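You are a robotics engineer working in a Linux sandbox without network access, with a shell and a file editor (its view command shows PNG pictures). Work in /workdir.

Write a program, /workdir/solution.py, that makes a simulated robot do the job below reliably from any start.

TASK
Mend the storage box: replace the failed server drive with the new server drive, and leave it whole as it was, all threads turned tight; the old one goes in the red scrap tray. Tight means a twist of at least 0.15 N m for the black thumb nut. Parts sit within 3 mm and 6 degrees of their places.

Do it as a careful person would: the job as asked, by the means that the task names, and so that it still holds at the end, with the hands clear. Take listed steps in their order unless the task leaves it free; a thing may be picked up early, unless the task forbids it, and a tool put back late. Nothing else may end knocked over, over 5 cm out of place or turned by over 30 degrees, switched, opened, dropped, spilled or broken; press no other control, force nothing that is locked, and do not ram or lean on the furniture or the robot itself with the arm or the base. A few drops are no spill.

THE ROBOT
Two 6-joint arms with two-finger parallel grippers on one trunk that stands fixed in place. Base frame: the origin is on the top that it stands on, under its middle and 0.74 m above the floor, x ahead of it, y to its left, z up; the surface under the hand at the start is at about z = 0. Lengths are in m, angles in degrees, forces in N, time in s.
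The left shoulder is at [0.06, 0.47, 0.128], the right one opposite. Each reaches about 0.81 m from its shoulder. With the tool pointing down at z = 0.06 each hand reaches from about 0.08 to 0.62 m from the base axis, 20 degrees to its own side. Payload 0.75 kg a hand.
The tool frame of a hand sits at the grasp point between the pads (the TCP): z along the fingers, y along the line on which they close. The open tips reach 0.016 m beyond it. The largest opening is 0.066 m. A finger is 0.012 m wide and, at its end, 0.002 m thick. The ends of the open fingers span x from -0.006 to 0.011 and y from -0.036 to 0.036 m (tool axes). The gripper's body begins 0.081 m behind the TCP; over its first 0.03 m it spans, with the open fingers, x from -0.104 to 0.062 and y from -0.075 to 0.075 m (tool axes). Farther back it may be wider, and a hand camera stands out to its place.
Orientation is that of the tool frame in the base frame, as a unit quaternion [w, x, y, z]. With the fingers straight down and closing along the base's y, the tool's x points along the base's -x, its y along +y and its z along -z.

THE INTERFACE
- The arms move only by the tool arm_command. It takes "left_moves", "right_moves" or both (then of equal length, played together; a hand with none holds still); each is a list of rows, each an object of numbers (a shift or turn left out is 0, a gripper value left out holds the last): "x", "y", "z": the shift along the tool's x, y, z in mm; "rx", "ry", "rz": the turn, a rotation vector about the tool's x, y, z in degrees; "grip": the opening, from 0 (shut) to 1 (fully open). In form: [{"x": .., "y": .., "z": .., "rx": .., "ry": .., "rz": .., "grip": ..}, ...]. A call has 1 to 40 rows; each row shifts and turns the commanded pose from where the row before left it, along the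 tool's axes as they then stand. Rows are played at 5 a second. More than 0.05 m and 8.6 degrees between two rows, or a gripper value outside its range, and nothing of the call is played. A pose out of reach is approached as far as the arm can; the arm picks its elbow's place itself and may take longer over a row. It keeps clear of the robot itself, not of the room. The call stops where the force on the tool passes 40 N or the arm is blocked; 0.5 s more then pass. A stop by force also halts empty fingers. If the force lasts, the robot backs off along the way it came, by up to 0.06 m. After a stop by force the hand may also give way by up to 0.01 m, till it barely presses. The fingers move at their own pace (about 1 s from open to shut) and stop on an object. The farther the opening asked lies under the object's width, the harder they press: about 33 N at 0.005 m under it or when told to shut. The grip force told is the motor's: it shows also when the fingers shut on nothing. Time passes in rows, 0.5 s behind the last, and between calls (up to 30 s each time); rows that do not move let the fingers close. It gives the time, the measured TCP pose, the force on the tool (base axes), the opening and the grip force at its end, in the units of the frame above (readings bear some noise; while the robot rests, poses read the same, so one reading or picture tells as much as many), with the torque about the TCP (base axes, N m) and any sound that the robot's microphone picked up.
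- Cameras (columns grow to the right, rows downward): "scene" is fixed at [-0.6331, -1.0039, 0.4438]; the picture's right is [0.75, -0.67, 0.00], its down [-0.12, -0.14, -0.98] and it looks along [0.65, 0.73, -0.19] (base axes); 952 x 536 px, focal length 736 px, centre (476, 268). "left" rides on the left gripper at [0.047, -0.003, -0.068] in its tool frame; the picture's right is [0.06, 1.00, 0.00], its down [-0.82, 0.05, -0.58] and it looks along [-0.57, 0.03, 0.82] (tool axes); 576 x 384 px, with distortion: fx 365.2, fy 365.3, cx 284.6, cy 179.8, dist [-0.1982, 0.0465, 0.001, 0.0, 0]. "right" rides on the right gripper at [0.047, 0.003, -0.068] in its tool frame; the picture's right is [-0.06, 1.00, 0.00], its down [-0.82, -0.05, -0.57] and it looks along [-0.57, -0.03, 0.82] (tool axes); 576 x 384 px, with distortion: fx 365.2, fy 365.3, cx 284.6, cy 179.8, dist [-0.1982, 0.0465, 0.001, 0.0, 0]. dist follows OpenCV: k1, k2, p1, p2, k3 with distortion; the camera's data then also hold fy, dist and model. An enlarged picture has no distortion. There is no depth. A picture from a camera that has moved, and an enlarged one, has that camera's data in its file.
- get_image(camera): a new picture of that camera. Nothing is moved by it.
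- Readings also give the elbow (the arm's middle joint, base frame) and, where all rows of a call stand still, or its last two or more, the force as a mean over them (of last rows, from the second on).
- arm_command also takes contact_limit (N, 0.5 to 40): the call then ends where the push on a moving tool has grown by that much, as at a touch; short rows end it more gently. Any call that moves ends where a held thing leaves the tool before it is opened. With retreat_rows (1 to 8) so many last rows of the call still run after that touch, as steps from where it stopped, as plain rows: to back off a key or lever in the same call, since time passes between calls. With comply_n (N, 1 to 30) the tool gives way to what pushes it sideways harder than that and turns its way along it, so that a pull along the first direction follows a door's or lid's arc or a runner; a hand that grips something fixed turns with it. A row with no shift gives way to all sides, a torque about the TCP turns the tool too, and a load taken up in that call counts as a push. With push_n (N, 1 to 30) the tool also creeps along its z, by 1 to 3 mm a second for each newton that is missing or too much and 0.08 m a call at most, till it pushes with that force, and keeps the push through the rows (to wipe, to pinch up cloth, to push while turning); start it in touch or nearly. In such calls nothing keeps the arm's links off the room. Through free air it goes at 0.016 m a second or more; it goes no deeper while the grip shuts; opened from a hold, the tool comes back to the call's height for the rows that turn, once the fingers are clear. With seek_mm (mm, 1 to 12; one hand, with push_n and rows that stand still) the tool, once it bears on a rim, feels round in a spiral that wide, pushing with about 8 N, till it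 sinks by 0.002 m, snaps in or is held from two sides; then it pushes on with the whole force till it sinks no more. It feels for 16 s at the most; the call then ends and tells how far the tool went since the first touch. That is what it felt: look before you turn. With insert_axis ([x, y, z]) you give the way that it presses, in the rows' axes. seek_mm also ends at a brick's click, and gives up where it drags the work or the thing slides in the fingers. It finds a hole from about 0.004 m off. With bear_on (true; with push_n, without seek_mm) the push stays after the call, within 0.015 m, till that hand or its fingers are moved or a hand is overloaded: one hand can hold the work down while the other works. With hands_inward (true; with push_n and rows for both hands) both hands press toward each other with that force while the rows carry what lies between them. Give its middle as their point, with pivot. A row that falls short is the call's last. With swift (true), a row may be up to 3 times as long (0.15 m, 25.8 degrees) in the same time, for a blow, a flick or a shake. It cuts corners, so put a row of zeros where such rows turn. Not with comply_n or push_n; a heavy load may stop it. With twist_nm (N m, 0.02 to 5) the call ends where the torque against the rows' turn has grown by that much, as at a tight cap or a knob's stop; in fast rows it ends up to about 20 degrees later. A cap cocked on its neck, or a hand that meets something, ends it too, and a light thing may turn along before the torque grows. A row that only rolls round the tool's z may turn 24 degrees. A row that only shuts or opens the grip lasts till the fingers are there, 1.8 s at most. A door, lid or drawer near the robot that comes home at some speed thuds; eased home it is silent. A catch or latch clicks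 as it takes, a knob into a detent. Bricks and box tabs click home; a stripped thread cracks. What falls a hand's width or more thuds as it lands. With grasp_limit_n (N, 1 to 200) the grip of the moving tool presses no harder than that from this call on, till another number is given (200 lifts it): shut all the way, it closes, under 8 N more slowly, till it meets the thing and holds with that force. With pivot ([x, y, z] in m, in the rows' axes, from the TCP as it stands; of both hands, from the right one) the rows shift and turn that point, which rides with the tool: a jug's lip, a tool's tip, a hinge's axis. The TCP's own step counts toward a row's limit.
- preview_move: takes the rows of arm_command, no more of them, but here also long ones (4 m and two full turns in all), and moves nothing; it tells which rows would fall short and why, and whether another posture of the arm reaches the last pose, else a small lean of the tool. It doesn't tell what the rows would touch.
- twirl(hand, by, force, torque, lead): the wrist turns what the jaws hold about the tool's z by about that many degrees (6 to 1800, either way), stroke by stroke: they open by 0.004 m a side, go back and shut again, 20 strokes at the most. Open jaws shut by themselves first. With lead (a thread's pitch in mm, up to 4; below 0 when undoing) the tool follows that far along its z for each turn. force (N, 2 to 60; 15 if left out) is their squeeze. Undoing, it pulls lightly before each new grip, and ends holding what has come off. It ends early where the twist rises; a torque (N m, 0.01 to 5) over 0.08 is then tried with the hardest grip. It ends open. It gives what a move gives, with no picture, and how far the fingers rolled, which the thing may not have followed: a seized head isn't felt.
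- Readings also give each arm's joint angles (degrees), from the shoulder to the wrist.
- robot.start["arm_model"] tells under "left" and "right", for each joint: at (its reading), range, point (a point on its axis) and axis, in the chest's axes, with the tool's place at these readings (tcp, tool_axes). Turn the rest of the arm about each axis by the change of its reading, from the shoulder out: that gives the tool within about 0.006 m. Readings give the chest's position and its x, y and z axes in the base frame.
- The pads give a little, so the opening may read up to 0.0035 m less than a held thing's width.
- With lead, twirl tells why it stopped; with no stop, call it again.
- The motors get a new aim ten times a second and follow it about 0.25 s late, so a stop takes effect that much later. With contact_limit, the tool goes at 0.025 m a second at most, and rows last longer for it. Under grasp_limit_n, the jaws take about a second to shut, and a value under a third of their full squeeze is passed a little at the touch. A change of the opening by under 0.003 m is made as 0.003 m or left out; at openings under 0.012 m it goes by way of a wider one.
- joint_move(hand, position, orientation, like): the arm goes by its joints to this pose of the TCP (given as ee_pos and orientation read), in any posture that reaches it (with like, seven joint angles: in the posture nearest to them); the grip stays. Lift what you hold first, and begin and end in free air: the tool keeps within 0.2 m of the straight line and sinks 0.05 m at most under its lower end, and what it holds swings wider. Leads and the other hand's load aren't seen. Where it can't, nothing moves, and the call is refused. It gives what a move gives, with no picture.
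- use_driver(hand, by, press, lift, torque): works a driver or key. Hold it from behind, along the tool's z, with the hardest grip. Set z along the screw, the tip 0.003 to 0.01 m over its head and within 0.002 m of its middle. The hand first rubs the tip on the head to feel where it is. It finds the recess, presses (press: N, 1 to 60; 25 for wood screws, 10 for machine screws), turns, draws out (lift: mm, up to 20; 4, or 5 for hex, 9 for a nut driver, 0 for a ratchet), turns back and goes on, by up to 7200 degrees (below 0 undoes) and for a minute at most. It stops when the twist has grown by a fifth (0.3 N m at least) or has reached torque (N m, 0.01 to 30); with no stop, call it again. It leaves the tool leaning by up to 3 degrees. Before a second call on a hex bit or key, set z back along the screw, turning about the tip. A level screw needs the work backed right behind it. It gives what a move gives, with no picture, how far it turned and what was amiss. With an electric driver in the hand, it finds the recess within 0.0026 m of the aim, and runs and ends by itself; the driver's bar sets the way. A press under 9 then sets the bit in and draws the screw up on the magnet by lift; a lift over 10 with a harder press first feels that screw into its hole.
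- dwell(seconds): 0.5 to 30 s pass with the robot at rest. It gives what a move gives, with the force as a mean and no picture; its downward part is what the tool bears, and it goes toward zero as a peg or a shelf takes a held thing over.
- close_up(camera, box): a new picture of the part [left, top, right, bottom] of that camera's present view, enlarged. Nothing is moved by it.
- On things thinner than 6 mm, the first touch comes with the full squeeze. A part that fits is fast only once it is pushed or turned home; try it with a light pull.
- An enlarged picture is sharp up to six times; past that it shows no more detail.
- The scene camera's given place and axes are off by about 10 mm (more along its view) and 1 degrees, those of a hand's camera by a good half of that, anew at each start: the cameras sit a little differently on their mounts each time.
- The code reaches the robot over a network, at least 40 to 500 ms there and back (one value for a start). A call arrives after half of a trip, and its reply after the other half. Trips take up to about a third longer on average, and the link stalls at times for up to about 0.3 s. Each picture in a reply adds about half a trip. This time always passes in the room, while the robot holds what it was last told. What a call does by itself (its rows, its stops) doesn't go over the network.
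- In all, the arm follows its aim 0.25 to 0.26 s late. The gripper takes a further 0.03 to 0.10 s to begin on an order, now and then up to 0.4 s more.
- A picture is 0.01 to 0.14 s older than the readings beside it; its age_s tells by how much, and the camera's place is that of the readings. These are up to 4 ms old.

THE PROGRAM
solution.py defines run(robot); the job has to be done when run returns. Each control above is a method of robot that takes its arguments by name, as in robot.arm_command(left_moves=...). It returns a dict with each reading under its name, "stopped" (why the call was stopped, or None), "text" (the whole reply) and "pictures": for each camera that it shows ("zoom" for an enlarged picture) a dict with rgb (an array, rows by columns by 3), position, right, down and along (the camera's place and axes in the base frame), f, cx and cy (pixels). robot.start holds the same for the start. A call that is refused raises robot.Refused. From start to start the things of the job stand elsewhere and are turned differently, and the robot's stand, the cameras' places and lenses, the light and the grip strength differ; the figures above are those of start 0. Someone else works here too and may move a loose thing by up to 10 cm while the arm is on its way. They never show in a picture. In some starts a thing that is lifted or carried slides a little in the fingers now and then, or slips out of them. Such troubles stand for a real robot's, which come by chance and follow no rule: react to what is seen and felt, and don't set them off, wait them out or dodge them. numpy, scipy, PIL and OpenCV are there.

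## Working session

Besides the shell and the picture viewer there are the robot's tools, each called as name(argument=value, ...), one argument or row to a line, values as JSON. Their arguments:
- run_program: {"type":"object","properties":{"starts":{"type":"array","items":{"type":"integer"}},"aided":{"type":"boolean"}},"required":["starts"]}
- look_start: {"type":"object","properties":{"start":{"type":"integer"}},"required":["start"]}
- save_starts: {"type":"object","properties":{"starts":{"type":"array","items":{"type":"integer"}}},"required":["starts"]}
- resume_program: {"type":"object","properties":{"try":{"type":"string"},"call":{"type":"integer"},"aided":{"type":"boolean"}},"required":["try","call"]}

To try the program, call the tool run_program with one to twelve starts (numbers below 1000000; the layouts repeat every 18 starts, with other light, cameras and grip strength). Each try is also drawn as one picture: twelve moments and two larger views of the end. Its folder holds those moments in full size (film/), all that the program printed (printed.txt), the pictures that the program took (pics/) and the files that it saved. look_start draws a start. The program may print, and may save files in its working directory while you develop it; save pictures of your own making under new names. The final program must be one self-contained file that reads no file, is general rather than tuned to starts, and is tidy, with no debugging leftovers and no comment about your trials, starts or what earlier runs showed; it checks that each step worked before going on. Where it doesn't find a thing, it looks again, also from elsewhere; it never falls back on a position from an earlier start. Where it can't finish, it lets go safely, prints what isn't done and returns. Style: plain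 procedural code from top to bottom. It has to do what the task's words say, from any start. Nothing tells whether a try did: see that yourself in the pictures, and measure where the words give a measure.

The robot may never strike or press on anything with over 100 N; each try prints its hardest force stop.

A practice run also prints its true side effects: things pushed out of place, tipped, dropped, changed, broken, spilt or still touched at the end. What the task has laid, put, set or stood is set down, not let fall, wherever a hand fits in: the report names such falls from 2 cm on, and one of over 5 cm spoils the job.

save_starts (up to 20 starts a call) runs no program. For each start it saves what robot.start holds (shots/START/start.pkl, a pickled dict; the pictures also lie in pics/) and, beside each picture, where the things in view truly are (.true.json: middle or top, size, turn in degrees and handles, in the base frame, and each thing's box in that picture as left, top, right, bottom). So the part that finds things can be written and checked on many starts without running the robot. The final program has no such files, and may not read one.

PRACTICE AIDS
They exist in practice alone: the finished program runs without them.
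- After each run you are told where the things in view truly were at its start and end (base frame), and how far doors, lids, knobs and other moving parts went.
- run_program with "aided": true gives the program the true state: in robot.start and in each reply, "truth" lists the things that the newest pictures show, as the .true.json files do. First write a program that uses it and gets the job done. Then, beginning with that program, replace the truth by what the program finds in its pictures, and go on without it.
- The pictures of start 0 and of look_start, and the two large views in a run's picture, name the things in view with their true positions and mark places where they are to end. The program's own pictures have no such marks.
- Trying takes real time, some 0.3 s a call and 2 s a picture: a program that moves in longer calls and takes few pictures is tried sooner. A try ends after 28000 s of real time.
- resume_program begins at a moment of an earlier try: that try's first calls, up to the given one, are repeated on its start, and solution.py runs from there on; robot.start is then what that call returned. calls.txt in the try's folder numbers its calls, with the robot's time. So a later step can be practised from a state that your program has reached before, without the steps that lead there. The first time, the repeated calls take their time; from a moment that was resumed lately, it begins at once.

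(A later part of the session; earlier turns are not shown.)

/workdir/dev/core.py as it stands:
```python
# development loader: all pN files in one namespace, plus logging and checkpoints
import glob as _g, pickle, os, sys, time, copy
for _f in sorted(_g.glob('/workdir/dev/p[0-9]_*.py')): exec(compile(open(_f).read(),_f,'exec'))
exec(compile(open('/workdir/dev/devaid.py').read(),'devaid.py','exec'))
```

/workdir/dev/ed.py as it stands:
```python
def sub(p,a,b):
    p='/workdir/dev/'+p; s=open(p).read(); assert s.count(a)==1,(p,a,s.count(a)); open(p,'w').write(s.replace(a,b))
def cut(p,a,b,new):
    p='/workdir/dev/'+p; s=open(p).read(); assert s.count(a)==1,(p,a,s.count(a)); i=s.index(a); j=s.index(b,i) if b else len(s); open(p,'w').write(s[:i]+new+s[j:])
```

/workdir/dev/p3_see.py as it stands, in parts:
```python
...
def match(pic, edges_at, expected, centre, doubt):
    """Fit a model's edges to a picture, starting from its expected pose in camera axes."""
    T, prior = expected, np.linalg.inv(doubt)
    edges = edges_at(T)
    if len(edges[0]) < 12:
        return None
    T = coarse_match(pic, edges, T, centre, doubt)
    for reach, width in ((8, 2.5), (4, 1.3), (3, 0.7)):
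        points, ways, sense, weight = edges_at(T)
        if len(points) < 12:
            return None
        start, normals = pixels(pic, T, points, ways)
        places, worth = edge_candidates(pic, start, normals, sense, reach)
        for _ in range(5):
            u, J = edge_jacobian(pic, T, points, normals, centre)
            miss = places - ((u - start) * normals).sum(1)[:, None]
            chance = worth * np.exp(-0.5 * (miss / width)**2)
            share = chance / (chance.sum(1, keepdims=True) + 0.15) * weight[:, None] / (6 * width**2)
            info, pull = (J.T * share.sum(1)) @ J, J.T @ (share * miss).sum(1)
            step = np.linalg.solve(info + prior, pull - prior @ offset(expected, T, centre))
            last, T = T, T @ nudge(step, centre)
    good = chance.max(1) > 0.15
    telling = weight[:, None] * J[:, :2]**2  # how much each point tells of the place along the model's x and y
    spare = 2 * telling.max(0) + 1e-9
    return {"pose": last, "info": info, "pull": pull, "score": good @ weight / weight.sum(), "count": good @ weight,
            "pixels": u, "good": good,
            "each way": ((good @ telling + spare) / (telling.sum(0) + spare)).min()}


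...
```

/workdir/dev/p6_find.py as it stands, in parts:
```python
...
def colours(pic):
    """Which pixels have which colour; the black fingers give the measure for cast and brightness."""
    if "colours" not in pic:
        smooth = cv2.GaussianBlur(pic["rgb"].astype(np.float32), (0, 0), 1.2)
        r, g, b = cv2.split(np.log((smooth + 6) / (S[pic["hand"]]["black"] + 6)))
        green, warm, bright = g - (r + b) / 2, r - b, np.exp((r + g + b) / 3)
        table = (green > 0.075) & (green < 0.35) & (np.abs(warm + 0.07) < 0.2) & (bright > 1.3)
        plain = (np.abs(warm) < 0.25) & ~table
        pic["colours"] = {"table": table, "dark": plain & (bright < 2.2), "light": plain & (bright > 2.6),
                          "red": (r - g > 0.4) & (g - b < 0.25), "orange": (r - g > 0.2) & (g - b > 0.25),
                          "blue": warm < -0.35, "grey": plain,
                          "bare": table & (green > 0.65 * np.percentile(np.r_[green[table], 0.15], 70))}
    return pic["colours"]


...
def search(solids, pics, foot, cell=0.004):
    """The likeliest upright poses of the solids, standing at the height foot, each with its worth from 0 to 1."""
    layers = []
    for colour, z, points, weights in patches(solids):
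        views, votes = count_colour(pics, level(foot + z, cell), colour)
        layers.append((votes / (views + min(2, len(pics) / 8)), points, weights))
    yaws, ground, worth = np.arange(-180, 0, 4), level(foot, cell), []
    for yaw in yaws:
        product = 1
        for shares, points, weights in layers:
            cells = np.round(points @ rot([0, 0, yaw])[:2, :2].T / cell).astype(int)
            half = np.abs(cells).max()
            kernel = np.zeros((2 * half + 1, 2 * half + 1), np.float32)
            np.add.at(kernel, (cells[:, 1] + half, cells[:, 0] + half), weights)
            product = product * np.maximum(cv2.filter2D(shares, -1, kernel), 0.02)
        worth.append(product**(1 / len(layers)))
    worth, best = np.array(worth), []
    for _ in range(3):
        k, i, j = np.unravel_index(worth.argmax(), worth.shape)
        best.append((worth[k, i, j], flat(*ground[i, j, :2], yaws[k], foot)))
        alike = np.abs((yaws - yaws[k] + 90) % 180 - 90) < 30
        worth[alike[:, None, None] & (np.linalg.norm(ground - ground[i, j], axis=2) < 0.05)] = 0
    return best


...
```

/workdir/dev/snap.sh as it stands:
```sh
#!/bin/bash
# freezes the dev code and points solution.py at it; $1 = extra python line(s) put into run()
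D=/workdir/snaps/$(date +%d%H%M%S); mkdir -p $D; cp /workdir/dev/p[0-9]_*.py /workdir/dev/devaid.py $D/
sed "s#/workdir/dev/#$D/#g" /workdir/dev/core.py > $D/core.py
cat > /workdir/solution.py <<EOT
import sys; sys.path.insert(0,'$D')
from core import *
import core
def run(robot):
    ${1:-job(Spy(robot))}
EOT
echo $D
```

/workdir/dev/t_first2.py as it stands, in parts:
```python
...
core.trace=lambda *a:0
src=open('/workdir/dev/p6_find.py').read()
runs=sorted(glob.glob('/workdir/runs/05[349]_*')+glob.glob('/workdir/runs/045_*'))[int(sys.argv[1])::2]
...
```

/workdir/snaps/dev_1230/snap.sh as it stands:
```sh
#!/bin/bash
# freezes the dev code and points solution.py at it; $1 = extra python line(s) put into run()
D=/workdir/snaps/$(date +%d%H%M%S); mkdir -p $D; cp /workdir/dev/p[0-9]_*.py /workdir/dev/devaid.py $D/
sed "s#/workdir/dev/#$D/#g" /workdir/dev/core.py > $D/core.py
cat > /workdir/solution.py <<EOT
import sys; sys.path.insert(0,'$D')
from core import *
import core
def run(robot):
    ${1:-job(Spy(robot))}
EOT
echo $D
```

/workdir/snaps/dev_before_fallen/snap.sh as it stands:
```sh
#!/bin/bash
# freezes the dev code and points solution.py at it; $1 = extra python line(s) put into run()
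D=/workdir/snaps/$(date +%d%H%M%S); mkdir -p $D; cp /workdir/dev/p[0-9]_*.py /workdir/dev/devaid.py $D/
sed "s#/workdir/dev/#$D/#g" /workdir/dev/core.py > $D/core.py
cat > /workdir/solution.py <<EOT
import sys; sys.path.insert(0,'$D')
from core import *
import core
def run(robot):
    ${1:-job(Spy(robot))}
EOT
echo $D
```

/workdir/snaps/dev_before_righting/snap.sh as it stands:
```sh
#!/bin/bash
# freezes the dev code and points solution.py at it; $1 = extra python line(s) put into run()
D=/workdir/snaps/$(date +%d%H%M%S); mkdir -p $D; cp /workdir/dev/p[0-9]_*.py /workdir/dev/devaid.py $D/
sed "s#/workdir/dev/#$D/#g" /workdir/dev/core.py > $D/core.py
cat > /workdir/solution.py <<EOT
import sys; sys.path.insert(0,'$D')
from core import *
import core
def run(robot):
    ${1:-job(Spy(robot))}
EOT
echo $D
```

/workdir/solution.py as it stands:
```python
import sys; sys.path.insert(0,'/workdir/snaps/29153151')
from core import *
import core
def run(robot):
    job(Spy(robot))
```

```bash
cd /workdir/dev; export OMP_NUM_THREADS=1 OPENBLAS_NUM_THREADS=1 PYTHONPATH=/workdir/dev
python3 - <<'E'
from ed import sub
sub('p6_find.py','"light": plain & (bright > 2.6)','"light": plain & (bright > 1.9)')
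E
cat t_case.py | head -50; cat t_first2.py; cat devaid.py | head -150
```

```text
# choose_pose offline on saved close looks: t_case.py RUNPREFIX [name filter] [-v] [n ...]
import sys,glob,time
from core import *
import core
from viz import mosaic
def load_case(f):
    run=f.split('/')[-2]; name,eyes,poses,st,t=pickle.load(open(f,'rb')); pics=[loadpic(run,n) for n,_ in eyes]
    S.clear(); S.update(st); S['reply']=None; core.take_reply=lambda r:0
    for p,(n,e) in zip(pics,eyes): p['eye']=e
    return name,pics,t
def cases(prefix,key=''):
    for f in sorted(glob.glob('/workdir/runs/%s*/case*.pkl'%prefix)):
        name,eyes,poses,st,t=pickle.load(open(f,'rb'))
        tag=f.split('/')[-2][:3]+'_'+f.split('/')[-2][9:]+':'+f[-7:-4]+' '+name
        if any(k in tag for k in key.split(',')): yield f,tag,t and np.linalg.norm(st['parts'][name]['pose'][:3,3]+st['parts'][name]['pose'][:3,:3]@centre_of(name)-t['centre'])<0.06
if __name__=='__main__':
    v='-v' in sys.argv; core.trace=lambda *a: v and a[0] in('guess','likely') and print('   ',*a); ims=[]
    for f,tag,there in cases(*sys.argv[1:3]):
        if not there and '-a' not in sys.argv: continue
        wide=[]
        if 'nut' not in tag and tag[4:10] not in ('82:589','83:457','85:417','85:380'):
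            import t_surv; name,sp,_,_=t_surv.load_survey(f.split('/')[-2],int(f[-7:-4])); wide=[evidence(p,name,b) for p,b in zip(sp,S['survey'])]
        name,pics,t=load_case(f); t0=time.time()
        spots=np.vstack([level(z, 0.01).reshape(-1, 3) for z in np.arange(0.008, 0.22, 0.016)])
        near=np.linalg.norm((spots - apply(where(name), centre_of(name)))[:, :2], axis=1) < 0.05
        DEV['share']=0; ps=likely_poses(name,[evidence(p,name) for p in pics]+wide,spots[near]); ok=ps and core._choose_pose(name,pics,ps); T=where(name)
        print(tag,'ok' if ok else 'NO','' if there else 'absent','tilt %.0f/%s'%(np.degrees(np.arccos(np.clip(T[2,2],-1,1))),t and t['tilt']),t and (apply(T,centre_of(name))-t['centre'])*1000,'agree',np.round([100*agreement(p,name)[0] for p in pics]).astype(int),'%.0fs'%(time.time()-t0),flush=True)
        for p in pics:
            p['fits']={}; note_joints(p['hand'],p['q']); see(p,name,0); im=overlay(p,1,0.6); ims.append(cv2.resize(im,(300,int(300*im.shape[0]/im.shape[1])),interpolation=cv2.INTER_AREA))
        ims+=[ims[-1]*0]*(4-len(pics))
    if '-p' in sys.argv: mosaic(ims,4,sc=1,labels=['']*len(ims))
# first-survey search for the chassis with two thresholds for 'light'
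import sys,glob
from core import *
import core
core.trace=lambda *a:0
src=open('/workdir/dev/p6_find.py').read()
runs=sorted(glob.glob('/workdir/runs/05[349]_*')+glob.glob('/workdir/runs/045_*'))[int(sys.argv[1])::2]
for d in runs:
    run=d.split('/')[-1]; out=[]
    for th in ('2.6','1.9'):
        exec(src.replace('bright > 2.6','bright > '+th),core.__dict__)
        pics=[loadpic(run,n) for n in range(5,29)]; loadpic(run,40); T=where('chassis'); put('chassis',flat(9,9,-90),FIXED)
        for n in list(S['parts']):
            if n not in ('chassis','hood')+NUTS: del S['parts'][n]
        b=core.search(assembly('chassis'),pics,0); out.append(' '.join('%.2f%s'%(w,'*' if np.linalg.norm(gap(P,T)[:2])<25 else '') for w,P in b))
    print(run[4:],' | '.join(out),flush=True)
np.set_printoptions(precision=1,suppress=True,linewidth=200)
import traceback
DEV=dict(n=0,calls=0,truth={},base='',time=0,depth=0,live=False)
def trace(*a):
    if DEV['live']:
        with open('trace.txt','a') as f: print(' '*DEV['depth']+'',*a,file=f)
    else: print(*a)
class Spy:
    def __init__(s,r): s.r=r; s.start=r.start; s.Refused=r.Refused; note_truth(r.start); DEV['live']=True
    def __getattr__(s,k):
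        f=getattr(s.r,k)
        def g(**kw):
            r=f(**kw); DEV['calls']+=1; note_truth(r)
            if 'time' in r:
                DEV['time']=r['time']
                extra=r['text'].split('chest axes')[1].split('\n',1)[1:]
                if r.get('stopped'): trace('[%d STOPPED] %s'%(DEV['calls'],r['stopped']))
                if extra and 'mean' not in extra[0][:40] and 'head pan' not in extra[0][:40] or extra and 'heard' in extra[0]: trace('[%d %s] %s'%(DEV['calls'],k,extra[0].replace('\n',' | ')[:330]))
            return r
        return g
def note_truth(r):
    if r.get('truth'): DEV['truth']=r['truth']
HEAVY=('robot','reply','heights','survey')
def state(full=False):
    st={k:v for k,v in S.items() if k not in(('robot','reply','survey') if full else HEAVY)}
    for h in SIDE:
        if h in st and not full: st[h]={k:v for k,v in st[h].items() if k!='lens'}
        elif h in st and 'lens' in st[h]: st[h]=dict(st[h],lens={k:v for k,v in st[h]['lens'].items() if k not in('channels','colours','fits')})
    return copy.deepcopy(st)
def checkpoint(tag):
    take_reply(S['robot'].dwell(seconds=0.5))
    pickle.dump((state(True),dict(DEV)),open('ck_%d.pkl'%DEV['calls'],'wb')); trace('CHECKPOINT',tag,'call',DEV['calls'],'time',DEV['time'])
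def restore(robot,run,call):
    st,dv=pickle.load(open('/workdir/runs/%s/ck_%d.pkl'%(run,call),'rb')); S.clear(); S.update(st); DEV.update(dv); DEV['n']=0; DEV['calls']=call; DEV['depth']=0
    if robot is not None: S['robot']=Spy(robot); take_reply(robot.start)
    else: DEV['live']=False
_picture=picture
def picture(hand,box=None):
    pic=_picture(hand,box); DEV['n']+=1; pic['n']=DEV['n']
    p={k:v for k,v in pic.items() if k not in('rgb','hidden','colours','channels')}; p['png']=cv2.imencode('.png',pic['rgb'])[1]
    pickle.dump((p,state(),DEV['truth']),open('pic%03d.pkl'%DEV['n'],'wb')); return pic
def loadpic(run,n,keep_state=False):
    p,st,tr=pickle.load(open('/workdir/runs/%s/pic%03d.pkl'%(run,n),'rb')); p['rgb']=cv2.imdecode(p.pop('png'),1)
    if not keep_state: S.clear(); S.update(st); DEV['truth']=tr
    p['hidden']=finger_mask(p,inv(where(p['hand']+' camera'))@where(p['hand']),st[p['hand']]['width']); return p
_match=match
def match(*a):
    DEV['last']=f=_match(*a); return f
_measure=measure
def measure(pic,name,edges_at,centre,least,each=0):
    T=inv(where(pic['hand']+' camera'))@where(name); r=_measure(pic,name,edges_at,centre,least,each); f=DEV['last']
    if f is None: trace('pic',pic.get('n'),name,'no edges')
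    else:
        trace('pic',pic.get('n'),pic['hand'][0],name,'%.2f n%d e%.2f'%(f['score'],f['count'],f['each way']),offset(T,f['pose'],centre),'' if r else 'REJECTED')
        pic.setdefault('fits',{})[name]=f
        if DEV['live']: cv2.imwrite('fit%03d.jpg'%pic['n'],overlay(pic)[:,:,::-1])
    return r
def overlay(pic,sc=1,g=1):
    im=cv2.resize((255*(pic['rgb']/255.)**g).astype(np.uint8),None,fx=sc,fy=sc,interpolation=cv2.INTER_CUBIC)
    for f in pic.get('fits',{}).values():
        for u,ok in zip(f['pixels'],f['good']):
            cv2.circle(im,tuple(int(a) for a in np.round(((u+.5)*sc-.5)*4)),3,(0,255,0) if ok else (255,0,255),-1,cv2.LINE_AA,2)
    return im
def truth(name):
    return [t for t in DEV['truth'] if name in t['name'] and 'centre' in t]
def spread(name):
    k=S['block'][name]; return np.sqrt(S['P'][k,k])
def brief(a):
    if isinstance(a,np.ndarray) and a.shape==(4,4): return '(%.0f %.0f %.0f y%.0f t%.0f)'%(*a[:3,3]*1000,heading(a),np.degrees(np.arccos(min(1,abs(a[2,2])))))
    if isinstance(a,(str,bool,int,np.bool_)) or a is None: return str(a)
    if isinstance(a,float): return '%.4g'%a
    if isinstance(a,tuple) and len(a)<4: return ' '.join(map(brief,a))
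    if isinstance(a,np.ndarray) and a.size<7: return str(a)
    return '.'
def logged(name,after=None):
    f=globals()[name]
    def g(*a,**k):
        if not DEV['live']: return f(*a,**k)
        if not after: trace('>',name,*map(brief,a),'#%d'%DEV['calls'])
        DEV['depth']+=1
        try: r=f(*a,**k)
        finally: DEV['depth']-=1
        if after: trace('=',name,*[brief(x) for x in a[:2]],'->',brief(r),after(*a),'#%d'%DEV['calls'])
        return r
    globals()[name]=g
def feel(h): return 'F%s w%.1f'%(np.array(S['reply'][h+'_contact_force']),S[h]['width']*1000)
for _n in 'locate pick unplug hold_down set_down fetch watch reach_for let_go confirm_seat identify survey free_hands start_nut'.split(): logged(_n)
logged('travel',lambda h,T,*a:str(gap(where(h),T)[:3])+' '+feel(h))
logged('line',lambda h,T,*a:str(gap(where(h),T)[:3])+' '+feel(h))
logged('settle',lambda h,G,*a:str(gap(where(h),G())))
logged('feel_about',lambda h,T,*a:str(gap(where(h),T))+' '+feel(h))
logged('comes_off',lambda h:feel(h))
logged('close_on',lambda h,n:feel(h))
logged('choose_grasp',lambda *a:'')
logged('free_spot',lambda *a:'')
logged('check_hold',lambda n,*a:'off seat '+str(off_seat(n)) if n in S['seat'] else '')
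def save_ck(): pickle.dump((state(True),dict(DEV)),open('ck_%d.pkl'%DEV['calls'],'wb'))
def wrap_step(k,title,step):
    def g(*args):
        trace('==== STEP',k,title,'#%d t%.0f'%(DEV['calls'],DEV['time'])); DEV['step']=k
        try: step(*args)
        except (Trouble,S['robot'].Refused) as e:
            print('step',k,'#%d'%DEV['calls'],end=' '); trace('TROUBLE',e,[f.name for f in traceback.extract_tb(e.__traceback__)][1:]); compare('trouble'); save_ck(); raise
        if title: compare('step'); save_ck(); trace('CHECKPOINT call',DEV['calls'])
    return g
STEPS=[(t,wrap_step(k,t,f),*a) for k,(t,f,*a) in enumerate(STEPS)]
job=run
def run_steps(first=0,last=99):
    for title,step,*args in STEPS[first:last]:
        if not attempt(step,*args): return print('gave up',title)

TRUE={'chassis':('chassis',.0785),'hood':('hood',.056),'bridge':('bridge',.009),'bar':('clamp bar',.007),'tray':('tray',.0175),'old drive':('failed',.05),'new drive':('new server',.05),'left nut':('thumb',.0075),'right nut':('thumb',.0075)}
def compare(tag):
    r=S['robot'].get_image(camera='scene'); cv2.imwrite('scene%04d_%s.jpg'%(DEV['calls'],tag),r['pictures']['scene']['rgb'][:,:,::-1]); out=[]
    for n,(key,z) in TRUE.items():
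        if n in S['parts'] and truth(key):
            c=apply(where(n),[0,0,z]); t=min(truth(key),key=lambda t:np.linalg.norm(t['centre']-c)); d=(c-t['centre'])*1000
            out.append('%s%s%s'%(n,np.round(d).astype(int),' TILT%d'%t['tilt'] if t['tilt']>3 else '')+(' at %s'%t['centre'] if np.abs(d).max()>14 else ''))
    trace('TRUTH',tag,' '.join(out))
def nuts_true(tag):
    S['robot'].get_image(camera='scene')
    print(tag,[(t['name'][-8:],t['centre'],t.get('turn'),t.get('yaw'),t['tilt']) for t in truth('thumb')+truth('hood')])
def exp_nuts(robot):
    begin(Spy(robot)); run_steps(0,2); nuts_true('start'); print(truth('thumb')[0])
    for n in NUTS: attempt(screw_on,n); nuts_true('tightened original '+n)
    for n in NUTS: attempt(unscrew,n)
    for n in NUTS[::-1]: attempt(screw_on,n); nuts_true('refitted '+n)
    for n in NUTS:
        h=reach_for_nut(n,0); grip_nut(h,n,0); r=[]
        for k in range(14): r.append(round(float(turn_nut(h,n,-10,2)),2))
        print('undo',n,r); set_grip(h,0.04); line(h,raised(where(h),0.04),8); nuts_true('undone')
    free_hands()

# ---- injected drops (practice only): DEV['drop'] = rows of carrying left before the fingers let go
_command=command
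def command(hand,rows,free=True,**o):
    if riders(hand) and DEV.get('drop') is not None and len(rows)>2 and DEV.get('dropname',riders(hand)[0]) in riders(hand):
        k=DEV['drop']; DEV['drop']-=len(rows)-2
        if DEV['drop']<0:
            DEV['drop']=None; rows=[dict(r) for r in rows[:k+3]]; rows[k]['grip']=min(1,(S[hand]['width']+0.012)/0.066)
            take_reply(S['robot'].arm_command(**{hand+'_moves':rows+[{'x':0}]*2})); n=riders(hand)[0]
            trace('INJECTED DROP',n,brief(where(n))); DEV['dropped']=brief(where(n)); rows=[{'grip':0}]; free=True; o={}
    return _command(hand,rows,free,**o)
def true_of(name):
    S['robot'].get_image(camera='scene'); c=truth(TRUE[name][0])
    for h in SIDE:
        S['robot'].get_image(camera=h); c=c+truth(TRUE[name][0])
    return min(c,key=lambda t:np.linalg.norm(np.array(t['centre'])[:2]-where(name)[:2,3])) if c else None
def exp_drops(robot):
    import random; begin(Spy(robot)); run_steps(0,2); rnd=random.Random(int(1e4*abs(robot.start['left_ee_pos'][0]))); cases=[]
```

```bash
cd /workdir/dev; export OMP_NUM_THREADS=1 OPENBLAS_NUM_THREADS=1 PYTHONPATH=/workdir/dev
python3 - <<'E'
from ed import sub
sub('p6_find.py','''    for _ in range(3):
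        k, i, j''','''    for _ in range(5):
        k, i, j''')
E
(timeout 550 python3 t_case.py '05[2345]' hood,bar,bridge,drive > /tmp/c1.txt 2>&1 &) ; timeout 550 python3 t_case.py '05[2346]' nut > /tmp/c2.txt 2>&1; sleep 5; cut -c1-120 /tmp/c1.txt; cut -c1-120 /tmp/c2.txt
```

```text
Traceback (most recent call last):
  File "/workdir/dev/t_case.py", line 3, in <module>
    from core import *
  File "/workdir/dev/core.py", line 3, in <module>
    for _f in sorted(_g.glob('/workdir/dev/p[0-9]_*.py')): exec(compile(open(_f).read(),_f,'exec'))
                                                           ~~~~^^^^^^^^^^^^^^^^^^^^^^^^^^^^^^^^^^^^
  File "/workdir/dev/p1_geom.py", line 9, in <module>
    import cv2
ModuleNotFoundError: No module named 'cv2'
Traceback (most recent call last):
  File "/workdir/dev/t_case.py", line 3, in <module>
    from core import *
  File "/workdir/dev/core.py", line 3, in <module>
    for _f in sorted(_g.glob('/workdir/dev/p[0-9]_*.py')): exec(compile(open(_f).read(),_f,'exec'))
                                                           ~~~~^^^^^^^^^^^^^^^^^^^^^^^^^^^^^^^^^^^^
  File "/workdir/dev/p1_geom.py", line 9, in <module>
    import cv2
ModuleNotFoundError: No module named 'cv2'
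```

```bash
echo "PP=$PYTHONPATH"; cd /workdir/dev; export OMP_NUM_THREADS=1 OPENBLAS_NUM_THREADS=1; grep -n "range(5)" p6_find.py; grep -n '"light": plain' p6_find.py | cut -c1-140
timeout 560 python3 t_case.py '05[2345]' hood,bar,bridge,drive > /tmp/c1.txt 2>&1 &
timeout 560 python3 t_case.py '05[2346]' nut > /tmp/c2.txt 2>&1; wait; cut -c1-120 /tmp/c1.txt; cut -c1-120 /tmp/c2.txt
```

```text
69:    for _ in range(5):
13:        pic["colours"] = {"table": table, "dark": plain & (bright < 2.2), "light": plain & (bright > 1.9),
052_82:487 bar ok  tilt 0/0 [ 0.9688 -0.0131 -0.2159] agree [100 100 100 100] 10s
052_82:520 bridge ok  tilt 0/0 [ 0.7279  1.5889 -0.2788] agree [92 91 89 93] 10s
052_82:554 hood ok  tilt 90/90 [ 1.2712  0.8029 -0.0411] agree [ 99 100  96  93] 19s
052_82:585 hood ok  tilt 90/90 [ 1.4767  0.554  -0.1105] agree [100 100 100  92] 18s
052_82:589 hood ok  tilt 90/90 [ 1.6081  0.6496 -0.083 ] agree [100  95  97  89] 20s
052_83:295 bar ok  tilt 180/180 [-3.0341 -0.1106 -0.0913] agree [83 96 96 97] 6s
052_83:325 bar ok  tilt 180/180 [-2.7198  0.407  -0.1635] agree [82 96 96 95] 8s
052_83:453 hood ok  tilt 146/146 [-4.2074  0.4577  0.9879] agree [97 99 99 93] 22s
052_83:457 hood ok  tilt 146/146 [-3.8086  0.6925  0.8461] agree [ 97 100  99  95] 21s
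052_85:307 bar ok  tilt 1/0 [-5.8045 -3.6476 -0.0267] agree [ 99  99  98 100] 7s
052_85:340 bridge ok  tilt 179/180 [-4.8871 -4.8738 -0.0005] agree [100  98  83  99] 9s
052_85:371 bridge ok  tilt 179/180 [-5.1308 -4.8649  0.0308] agree [100  98  87 100] 9s
052_85:413 hood ok  tilt 146/146 [-2.4636 -2.9045  0.627 ] agree [ 99  98 100  96] 22s
052_85:417 hood ok  tilt 145/146 [-5.2097 -1.6576  0.3088] agree [ 98  99  93 100] 20s
052_82:086 right nut ok  tilt 0/0 [ 1.367   0.8362 -0.433 ] agree [86 83 83 77] 8s
052_82:150 right nut ok  tilt 0/0 [ 1.0925  0.88   -0.5193] agree [82 89 81 84] 8s
052_82:213 left nut ok  tilt 90/90 [2.3492 0.3172 0.6909] agree [83 72 84 78] 7s
052_82:245 left nut ok  tilt 90/90 [1.8865 0.1928 0.7713] agree [70 81 75 74] 8s
052_82:318 right nut ok  tilt 0/0 [ 1.1431  1.1021 -0.1797] agree [95 96 89 83] 9s
052_83:123 left nut ok  tilt 0/0 [-3.4175  0.3246 -0.1791] agree [83 80 91 90] 9s
052_85:121 left nut ok  tilt 89/90 [ 3.1371 -4.0019  0.9488] agree [79 93 68 82] 10s
052_85:134 left nut ok  tilt 0/0 [ 1.3268 -3.3575 -0.1973] agree [77 85 79 90] 10s
054_57:048 left nut ok  tilt 0/0 [ 3.7855  5.195  -0.6486] agree [81 78 80 74] 7s
054_96:102 right nut ok  tilt 1/0 [4.7933 1.7172 0.0412] agree [79 89 85 91] 10s
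054_96:115 right nut ok  tilt 0/0 [ 3.5852  2.0992 -0.0909] agree [84 82 83 88] 7s
056_57:063 left nut ok  tilt 90/90 [3.5903 4.0638 0.6533] agree [94 64 83 78] 6s
056_57:076 left nut ok  tilt 180/180 [ 3.8779  5.5233 -0.2449] agree [73 74 79 77] 9s
056_57:089 left nut ok  tilt 90/90 [3.9589 5.9691 1.0179] agree [79 76 95 68] 8s
056_57:102 left nut ok  tilt 180/174 [ 3.7663  6.1289 -1.3016] agree [71 79 75 95] 8s
056_57:116 left nut ok  tilt 179/180 [ 4.3606  5.916  -0.0337] agree [72 73 84 75] 9s
056_57:125 left nut ok  tilt 180/180 [ 4.9403  6.4806 -0.0059] agree [78 90 90 79] 9s
056_57:138 left nut ok  tilt 180/180 [ 2.8393  6.398  -0.2018] agree [77 84 84 74] 9s
056_57:151 left nut ok  tilt 0/0 [ 7.1042  5.0616 -0.0437] agree [58 55 39 62] 7s
056_57:199 left nut ok  tilt 0/0 [ 6.2551  4.7054 -0.009 ] agree [51 58 59 21] 9s
056_57:287 left nut ok  tilt 0/0 [ 6.2492  4.1539 -0.1107] agree [57 55 51 57] 8s
056_91:063 left nut ok  tilt 179/180 [-2.9944  4.6384 -0.2327] agree [70 88 77 75] 8s
056_91:076 left nut ok  tilt 90/90 [-3.3555  4.6274  1.025 ] agree [77 99 66 84] 8s
056_91:089 left nut ok  tilt 180/180 [-3.4595  3.7714 -0.2712] agree [85 69 80 81] 8s
056_91:102 left nut ok  tilt 90/90 [-3.421   5.4985  1.0641] agree [79 86 94 77] 6s
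056_91:115 left nut ok  tilt 0/0 [-3.7219  5.7789 -0.2491] agree [80 88 85 79] 7s
056_91:129 left nut ok  tilt 0/0 [-5.2997  1.9981 -0.167 ] agree [70 66 73 71] 7s
056_91:155 left nut ok  tilt 0/0 [-3.5774  2.1613 -0.1698] agree [76 71 69 85] 7s
056_91:164 left nut ok  tilt 0/0 [-3.0583  2.0379 -0.3223] agree [75 81 71 74] 6s
056_91:181 left nut ok  tilt 0/0 [-2.561   1.9455 -0.2369] agree [75 68 81 70] 11s
056_91:199 left nut ok  tilt 0/0 [-3.693   1.7324 -0.3223] agree [74 75 77 81] 11s
056_91:225 left nut ok  tilt 0/0 [-3.7766  2.5417 -0.2801] agree [77 82 65 78] 10s
056_91:234 left nut ok  tilt 0/0 [-3.6456  1.6501 -0.3745] agree [79 82 75 76] 8s
056_91:252 left nut ok  tilt 0/0 [-4.3211  2.0421 -0.2281] agree [85 80 84 84] 9s
056_94:055 left nut ok  tilt 90/90 [7.4376 1.6117 0.7727] agree [90 79 80 86] 7s
056_94:068 left nut ok  tilt 179/180 [ 5.8398  3.8056 -0.2544] agree [81 78 77 80] 8s
056_94:081 left nut ok  tilt 90/90 [7.5279 2.9365 1.0007] agree [92 73 81 67] 8s
056_94:094 left nut ok  tilt 180/180 [ 6.4538  2.126  -0.3867] agree [69 81 77 82] 6s
056_94:108 left nut ok  tilt 91/90 [6.4366 2.5194 0.9288] agree [85 59 81 84] 7s
056_94:117 left nut ok  tilt 180/180 [ 6.5723  2.7761 -0.2772] agree [75 80 79 85] 8s
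056_94:126 left nut ok  tilt 180/180 [ 6.8043  3.2892 -0.0744] agree [70 84 88 80] 8s
056_94:139 left nut ok  tilt 180/180 [ 7.1058  2.9715 -0.2022] agree [76 73 70 81] 8s
056_94:152 left nut ok  tilt 0/0 [6.0426 3.3317 0.0434] agree [57 74 73 76] 7s
056_97:060 left nut NO  tilt 180/0 [-2.1252 -1.0666 -0.4627] agree [34 31 55 33] 8s
056_97:068 left nut ok  tilt 0/0 [-1.6179  0.7589 -0.5   ] agree [50 66 56 49] 8s
056_97:164 left nut ok  tilt 0/0 [-2.9408  0.479  -0.3678] agree [48 49 51 67] 7s
```

```bash
cd /workdir; dev/snap.sh; cat solution.py
```

```text
/workdir/snaps/29162205
import sys; sys.path.insert(0,'/workdir/snaps/29162205')
from core import *
import core
def run(robot):
    job(Spy(robot))
```

run_program(
  starts=[110,111,112,113,114,115,116,117,118,119,120,121],
  aided=true,
)

```text
start 110: the program ran to its end; ended at 1650 s after 779 calls; force stops 0; side effects: none; picture: runs/060_start110/film.png
truly, at the start (base frame, m): storage box chassis middle [0.211, -0.114, 0.079], turned -58.0 degrees; storage box hood middle [0.211, -0.114, 0.125], turned -58.0 degrees; new server drive middle [0.208, -0.345, 0.054], turned -90.0 degrees; black thumb nut middle [0.163, -0.038, 0.158], turned -58.0 degrees; black thumb nut middle [0.259, -0.19, 0.158], turned -58.0 degrees; leaflet middle [0.574, -0.297, 0.133], turned -111.0 degrees
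truly, at the end (base frame, m): storage box chassis middle [0.209, -0.116, 0.079], turned -57.0 degrees; storage box hood middle [0.208, -0.116, 0.125], turned -57.0 degrees; black thumb nut middle [0.16, -0.04, 0.158], turned -6.0 degrees; black thumb nut middle [0.257, -0.191, 0.158], turned -164.0 degrees; failed server drive middle [0.21, 0.128, 0.054], turned 0.0 degrees; leaflet middle [0.574, -0.297, 0.133], turned -111.0 degrees; red scrap tray middle [0.243, 0.145, 0.018], turned -90.0 degrees
step 13 #491 Trouble: the hood isn't where it was
The box is mended.

start 111: the program ran to its end; ended at 1578 s after 745 calls; force stops 0; side effects: none; picture: runs/060_start111/film.png
truly, at the start (base frame, m): storage box chassis middle [0.113, 0.199, 0.079], turned -82.0 degrees; storage box hood middle [0.113, 0.199, 0.125], turned -82.0 degrees; new server drive middle [0.258, -0.045, 0.054], turned -90.0 degrees; black thumb nut middle [0.1, 0.288, 0.158], turned -82.0 degrees; black thumb nut middle [0.125, 0.11, 0.158], turned -82.0 degrees; scrap tray top [0.33, 0.337, 0.004], turned -89.0 degrees; red scrap tray middle [0.33, 0.337, 0.018], turned -89.0 degrees; leaflet middle [0.461, -0.166, 0.133], turned -75.0 degrees
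truly, at the end (base frame, m): storage box chassis middle [0.113, 0.199, 0.079], turned -82.0 degrees; storage box hood middle [0.112, 0.199, 0.125], turned -82.0 degrees; black thumb nut middle [0.1, 0.288, 0.158], turned -48.0 degrees; black thumb nut middle [0.125, 0.11, 0.159], turned -138.0 degrees; failed server drive middle [0.328, 0.337, 0.054], turned -89.0 degrees; red scrap tray middle [0.331, 0.337, 0.018], turned -89.0 degrees; leaflet middle [0.461, -0.166, 0.133], turned -75.0 degrees
The box is mended.

start 112: the program ran to its end; ended at 1588 s after 777 calls; force stops 0; side effects: none; picture: runs/060_start112/film.png
truly, at the start (base frame, m): storage box chassis middle [0.222, -0.031, 0.079], turned -152.0 degrees; storage box hood middle [0.222, -0.031, 0.125], turned -152.0 degrees; new server drive middle [0.158, -0.245, 0.054], turned -90.0 degrees; black thumb nut middle [0.301, 0.01, 0.158], turned -152.0 degrees; black thumb nut middle [0.142, -0.073, 0.158], turned -152.0 degrees; scrap tray top [0.193, 0.245, 0.004], turned -90.0 degrees; red scrap tray middle [0.193, 0.245, 0.018], turned -90.0 degrees; leaflet middle [0.562, -0.26, 0.133], turned -77.0 degrees
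truly, at the end (base frame, m): storage box chassis middle [0.22, -0.028, 0.079], turned -151.0 degrees; storage box hood middle [0.219, -0.027, 0.125], turned -151.0 degrees; black thumb nut middle [0.299, 0.016, 0.158], turned -106.0 degrees; black thumb nut middle [0.141, -0.071, 0.158], turned 66.0 degrees; failed server drive middle [0.192, 0.245, 0.054], turned -90.0 degrees; scrap tray top [0.193, 0.245, 0.004], turned -90.0 degrees; red scrap tray middle [0.193, 0.245, 0.018], turned -90.0 degrees; leaflet middle [0.562, -0.26, 0.133], turned -77.0 degrees
The box is mended.

start 113: the program ran to its end; ended at 1780 s after 855 calls; force stops 0; side effects: none; picture: runs/060_start113/film.png
truly, at the start (base frame, m): storage box chassis middle [0.161, -0.027, 0.079], turned -82.0 degrees; storage box hood middle [0.161, -0.027, 0.125], turned -82.0 degrees; new server drive middle [0.258, -0.195, 0.054], turned -90.0 degrees; black thumb nut middle [0.148, 0.062, 0.158], turned -82.0 degrees; black thumb nut middle [0.174, -0.116, 0.158], turned -82.0 degrees; scrap tray top [0.36, 0.135, 0.004], turned -180.0 degrees; red scrap tray middle [0.36, 0.135, 0.018], turned -180.0 degrees; leaflet middle [0.494, -0.255, 0.133], turned -76.0 degrees
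truly, at the end (base frame, m): storage box chassis middle [0.161, -0.026, 0.079], turned -82.0 degrees; storage box hood middle [0.161, -0.027, 0.125], turned -82.0 degrees; black thumb nut middle [0.148, 0.063, 0.158], turned -99.0 degrees; black thumb nut middle [0.174, -0.116, 0.158], turned -168.0 degrees; failed server drive middle [0.38, 0.099, 0.054], turned 135.0 degrees; scrap tray top [0.36, 0.134, 0.004], turned -180.0 degrees; leaflet middle [0.494, -0.255, 0.133], turned -76.0 degrees
step 8 #379 Trouble: the failed drive can't be told from the others
step 8 #398 Trouble: the failed drive can't be told from the others
The box is mended.

start 114: the program ran to its end; ended at 1492 s after 762 calls; force stops 0; side effects: none; picture: runs/060_start114/film.png
truly, at the start (base frame, m): storage box chassis middle [0.146, -0.011, 0.079], turned -74.0 degrees; storage box hood middle [0.146, -0.011, 0.125], turned -74.0 degrees; new server drive middle [0.108, -0.245, 0.054], turned -90.0 degrees; black thumb nut middle [0.121, 0.075, 0.158], turned -74.0 degrees; black thumb nut middle [0.171, -0.098, 0.158], turned -74.0 degrees; scrap tray top [0.143, 0.245, 0.004], turned -90.0 degrees; leaflet middle [0.396, -0.327, 0.133], turned -98.0 degrees; red scrap tray middle [0.143, 0.245, 0.018], turned -90.0 degrees
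truly, at the end (base frame, m): storage box chassis middle [0.146, -0.011, 0.079], turned -74.0 degrees; storage box hood middle [0.145, -0.011, 0.125], turned -74.0 degrees; black thumb nut middle [0.122, 0.076, 0.158], turned -43.0 degrees; black thumb nut middle [0.171, -0.097, 0.159], turned -162.0 degrees; failed server drive middle [0.141, 0.245, 0.054], turned -90.0 degrees; scrap tray top [0.143, 0.245, 0.004], turned -90.0 degrees; leaflet middle [0.396, -0.327, 0.133], turned -98.0 degrees; red scrap tray middle [0.143, 0.245, 0.018], turned -90.0 degrees
The box is mended.

start 115: the program ran to its end; ended at 1564 s after 779 calls; force stops 0; side effects: none; picture: runs/060_start115/film.png
truly, at the start (base frame, m): storage box chassis middle [0.182, 0.002, 0.079], turned -46.0 degrees; storage box hood middle [0.182, 0.002, 0.125], turned -46.0 degrees; new server drive middle [0.258, -0.145, 0.054], turned -90.0 degrees; black thumb nut middle [0.119, 0.067, 0.158], turned -46.0 degrees; black thumb nut middle [0.244, -0.062, 0.158], turned -46.0 degrees; scrap tray top [0.334, 0.23, 0.004], turned -98.0 degrees; leaflet middle [0.519, -0.181, 0.133], turned -71.0 degrees; red scrap tray middle [0.334, 0.23, 0.018], turned -98.0 degrees
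truly, at the end (base frame, m): storage box chassis middle [0.182, 0.003, 0.079], turned -47.0 degrees; storage box hood middle [0.182, 0.001, 0.125], turned -47.0 degrees; black thumb nut middle [0.121, 0.069, 0.158], turned -31.0 degrees; black thumb nut middle [0.243, -0.063, 0.159], turned -103.0 degrees; failed server drive middle [0.33, 0.231, 0.054], turned -97.0 degrees; scrap tray top [0.335, 0.23, 0.004], turned -97.0 degrees; red scrap tray middle [0.335, 0.23, 0.018], turned -97.0 degrees; leaflet middle [0.519, -0.181, 0.133], turned -71.0 degrees
The box is mended.

start 116: the program ran to its end; ended at 1671 s after 814 calls; force stops 0; side effects: none; picture: runs/060_start116/film.png
truly, at the start (base frame, m): storage box chassis middle [0.248, -0.067, 0.079], turned -63.0 degrees; storage box hood middle [0.248, -0.067, 0.125], turned -63.0 degrees; new server drive middle [0.258, -0.245, 0.054], turned -90.0 degrees; black thumb nut middle [0.207, 0.013, 0.158], turned -63.0 degrees; black thumb nut middle [0.289, -0.147, 0.158], turned -63.0 degrees; scrap tray top [0.293, 0.245, 0.004], turned -90.0 degrees; red scrap tray middle [0.293, 0.245, 0.018], turned -90.0 degrees; leaflet middle [0.612, -0.269, 0.133], turned -81.0 degrees
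truly, at the end (base frame, m): storage box chassis middle [0.249, -0.067, 0.079], turned -63.0 degrees; storage box hood middle [0.248, -0.068, 0.125], turned -63.0 degrees; black thumb nut middle [0.207, 0.013, 0.158], turned -19.0 degrees; black thumb nut middle [0.29, -0.147, 0.159], turned -147.0 degrees; failed server drive middle [0.296, 0.244, 0.054], turned -91.0 degrees; red scrap tray middle [0.293, 0.245, 0.018], turned -90.0 degrees
The box is mended.

start 117: the program ran to its end; ended at 1517 s after 788 calls; force stops 0; side effects: none; picture: runs/060_start117/film.png
truly, at the start (base frame, m): storage box chassis middle [0.216, -0.059, 0.079], turned -107.0 degrees; storage box hood middle [0.216, -0.059, 0.125], turned -107.0 degrees; new server drive middle [0.158, -0.295, 0.054], turned -90.0 degrees; black thumb nut middle [0.243, 0.027, 0.158], turned -107.0 degrees; black thumb nut middle [0.19, -0.145, 0.158], turned -107.0 degrees; scrap tray top [0.193, 0.195, 0.004], turned -90.0 degrees; red scrap tray middle [0.193, 0.195, 0.018], turned -90.0 degrees; leaflet middle [0.606, -0.254, 0.133], turned -89.0 degrees
truly, at the end (base frame, m): storage box chassis middle [0.217, -0.059, 0.079], turned -107.0 degrees; storage box hood middle [0.216, -0.059, 0.125], turned -107.0 degrees; black thumb nut middle [0.243, 0.027, 0.158], turned -40.0 degrees; black thumb nut middle [0.19, -0.145, 0.159], turned 149.0 degrees; failed server drive middle [0.157, 0.176, 0.054], turned 0.0 degrees; scrap tray top [0.193, 0.195, 0.004], turned -90.0 degrees; red scrap tray middle [0.193, 0.195, 0.018], turned -90.0 degrees
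step 11 #448 Trouble: the bar isn't in its place
The box is mended.

start 118: the program ran to its end; ended at 1505 s after 773 calls; force stops 0; side effects: none; picture: runs/060_start118/film.png
truly, at the start (base frame, m): storage box chassis middle [0.186, -0.027, 0.079], turned -88.0 degrees; storage box hood middle [0.186, -0.027, 0.125], turned -88.0 degrees; new server drive middle [0.108, -0.295, 0.054], turned -90.0 degrees; black thumb nut middle [0.182, 0.063, 0.158], turned -88.0 degrees; black thumb nut middle [0.19, -0.117, 0.158], turned -88.0 degrees; scrap tray top [0.143, 0.195, 0.004], turned -90.0 degrees; red scrap tray middle [0.143, 0.195, 0.018], turned -90.0 degrees; leaflet middle [0.316, -0.486, 0.133], turned -84.0 degrees
truly, at the end (base frame, m): storage box chassis middle [0.184, -0.027, 0.079], turned -87.0 degrees; storage box hood middle [0.183, -0.027, 0.125], turned -87.0 degrees; black thumb nut middle [0.18, 0.063, 0.158], turned -45.0 degrees; black thumb nut middle [0.188, -0.117, 0.159], turned -157.0 degrees; failed server drive middle [0.144, 0.194, 0.054], turned -90.0 degrees; scrap tray top [0.143, 0.195, 0.004], turned -90.0 degrees; leaflet middle [0.316, -0.486, 0.133], turned -84.0 degrees; red scrap tray middle [0.143, 0.195, 0.018], turned -90.0 degrees
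The box is mended.

start 119: the program ran to its end; ended at 1394 s after 727 calls; force stops 0; side effects: none; picture: runs/060_start119/film.png
truly, at the start (base frame, m): storage box chassis middle [0.153, -0.178, 0.079], turned -48.0 degrees; storage box hood middle [0.153, -0.178, 0.125], turned -48.0 degrees; new server drive middle [0.158, -0.345, 0.054], turned -90.0 degrees; black thumb nut middle [0.092, -0.112, 0.158], turned -48.0 degrees; black thumb nut middle [0.213, -0.245, 0.158], turned -48.0 degrees; leaflet middle [0.544, -0.352, 0.133], turned -104.0 degrees
truly, at the end (base frame, m): storage box chassis middle [0.151, -0.18, 0.079], turned -47.0 degrees; storage box hood middle [0.151, -0.18, 0.125], turned -48.0 degrees; black thumb nut middle [0.09, -0.113, 0.158], turned -25.0 degrees; black thumb nut middle [0.212, -0.246, 0.159], turned -131.0 degrees; failed server drive middle [0.157, 0.122, 0.054], turned 0.0 degrees; leaflet middle [0.544, -0.352, 0.133], turned -104.0 degrees; red scrap tray middle [0.193, 0.145, 0.018], turned -90.0 degrees
The box is mended.

start 120: the program ran to its end; ended at 1740 s after 790 calls; force stops 0; side effects: none; picture: runs/060_start120/film.png
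truly, at the start (base frame, m): storage box chassis middle [0.183, -0.048, 0.079], turned -67.0 degrees; storage box hood middle [0.183, -0.048, 0.125], turned -67.0 degrees; new server drive middle [0.258, -0.245, 0.054], turned -90.0 degrees; black thumb nut middle [0.148, 0.035, 0.158], turned -67.0 degrees; black thumb nut middle [0.218, -0.131, 0.158], turned -67.0 degrees; scrap tray top [0.293, 0.245, 0.004], turned -90.0 degrees; leaflet middle [0.509, -0.315, 0.133], turned -98.0 degrees; red scrap tray middle [0.293, 0.245, 0.018], turned -90.0 degrees
truly, at the end (base frame, m): storage box chassis middle [0.183, -0.048, 0.079], turned -67.0 degrees; storage box hood middle [0.182, -0.049, 0.125], turned -67.0 degrees; black thumb nut middle [0.148, 0.035, 0.158], turned -30.0 degrees; black thumb nut middle [0.218, -0.131, 0.158], turned -149.0 degrees; failed server drive middle [0.295, 0.246, 0.054], turned -90.0 degrees; leaflet middle [0.509, -0.315, 0.133], turned -98.0 degrees; red scrap tray middle [0.293, 0.245, 0.018], turned -90.0 degrees
step 11 #444 Trouble: the bar has slipped out of the fingers
[p117 ok t1/0 e7] The box is mended.

start 121: the program ran to its end; ended at 1599 s after 797 calls; force stops 0; side effects: none; picture: runs/060_start121/film.png
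truly, at the start (base frame, m): storage box chassis middle [0.279, -0.038, 0.079], turned -116.0 degrees; storage box hood middle [0.279, -0.038, 0.125], turned -116.0 degrees; new server drive middle [0.208, -0.195, 0.054], turned -90.0 degrees; black thumb nut middle [0.318, 0.043, 0.158], turned -116.0 degrees; black thumb nut middle [0.24, -0.119, 0.158], turned -116.0 degrees; scrap tray top [0.265, 0.187, 0.004], turned 82.0 degrees; red scrap tray middle [0.265, 0.187, 0.018], turned 82.0 degrees; leaflet middle [0.589, -0.172, 0.133], turned -86.0 degrees
truly, at the end (base frame, m): storage box chassis middle [0.278, -0.037, 0.079], turned -115.0 degrees; storage box hood middle [0.278, -0.037, 0.125], turned -115.0 degrees; black thumb nut middle [0.317, 0.044, 0.158], turned -128.0 degrees; failed server drive middle [0.267, 0.187, 0.054], turned -99.0 degrees; scrap tray top [0.266, 0.186, 0.004], turned 81.0 degrees; red scrap tray middle [0.266, 0.186, 0.018], turned 81.0 degrees
The box is mended.
```

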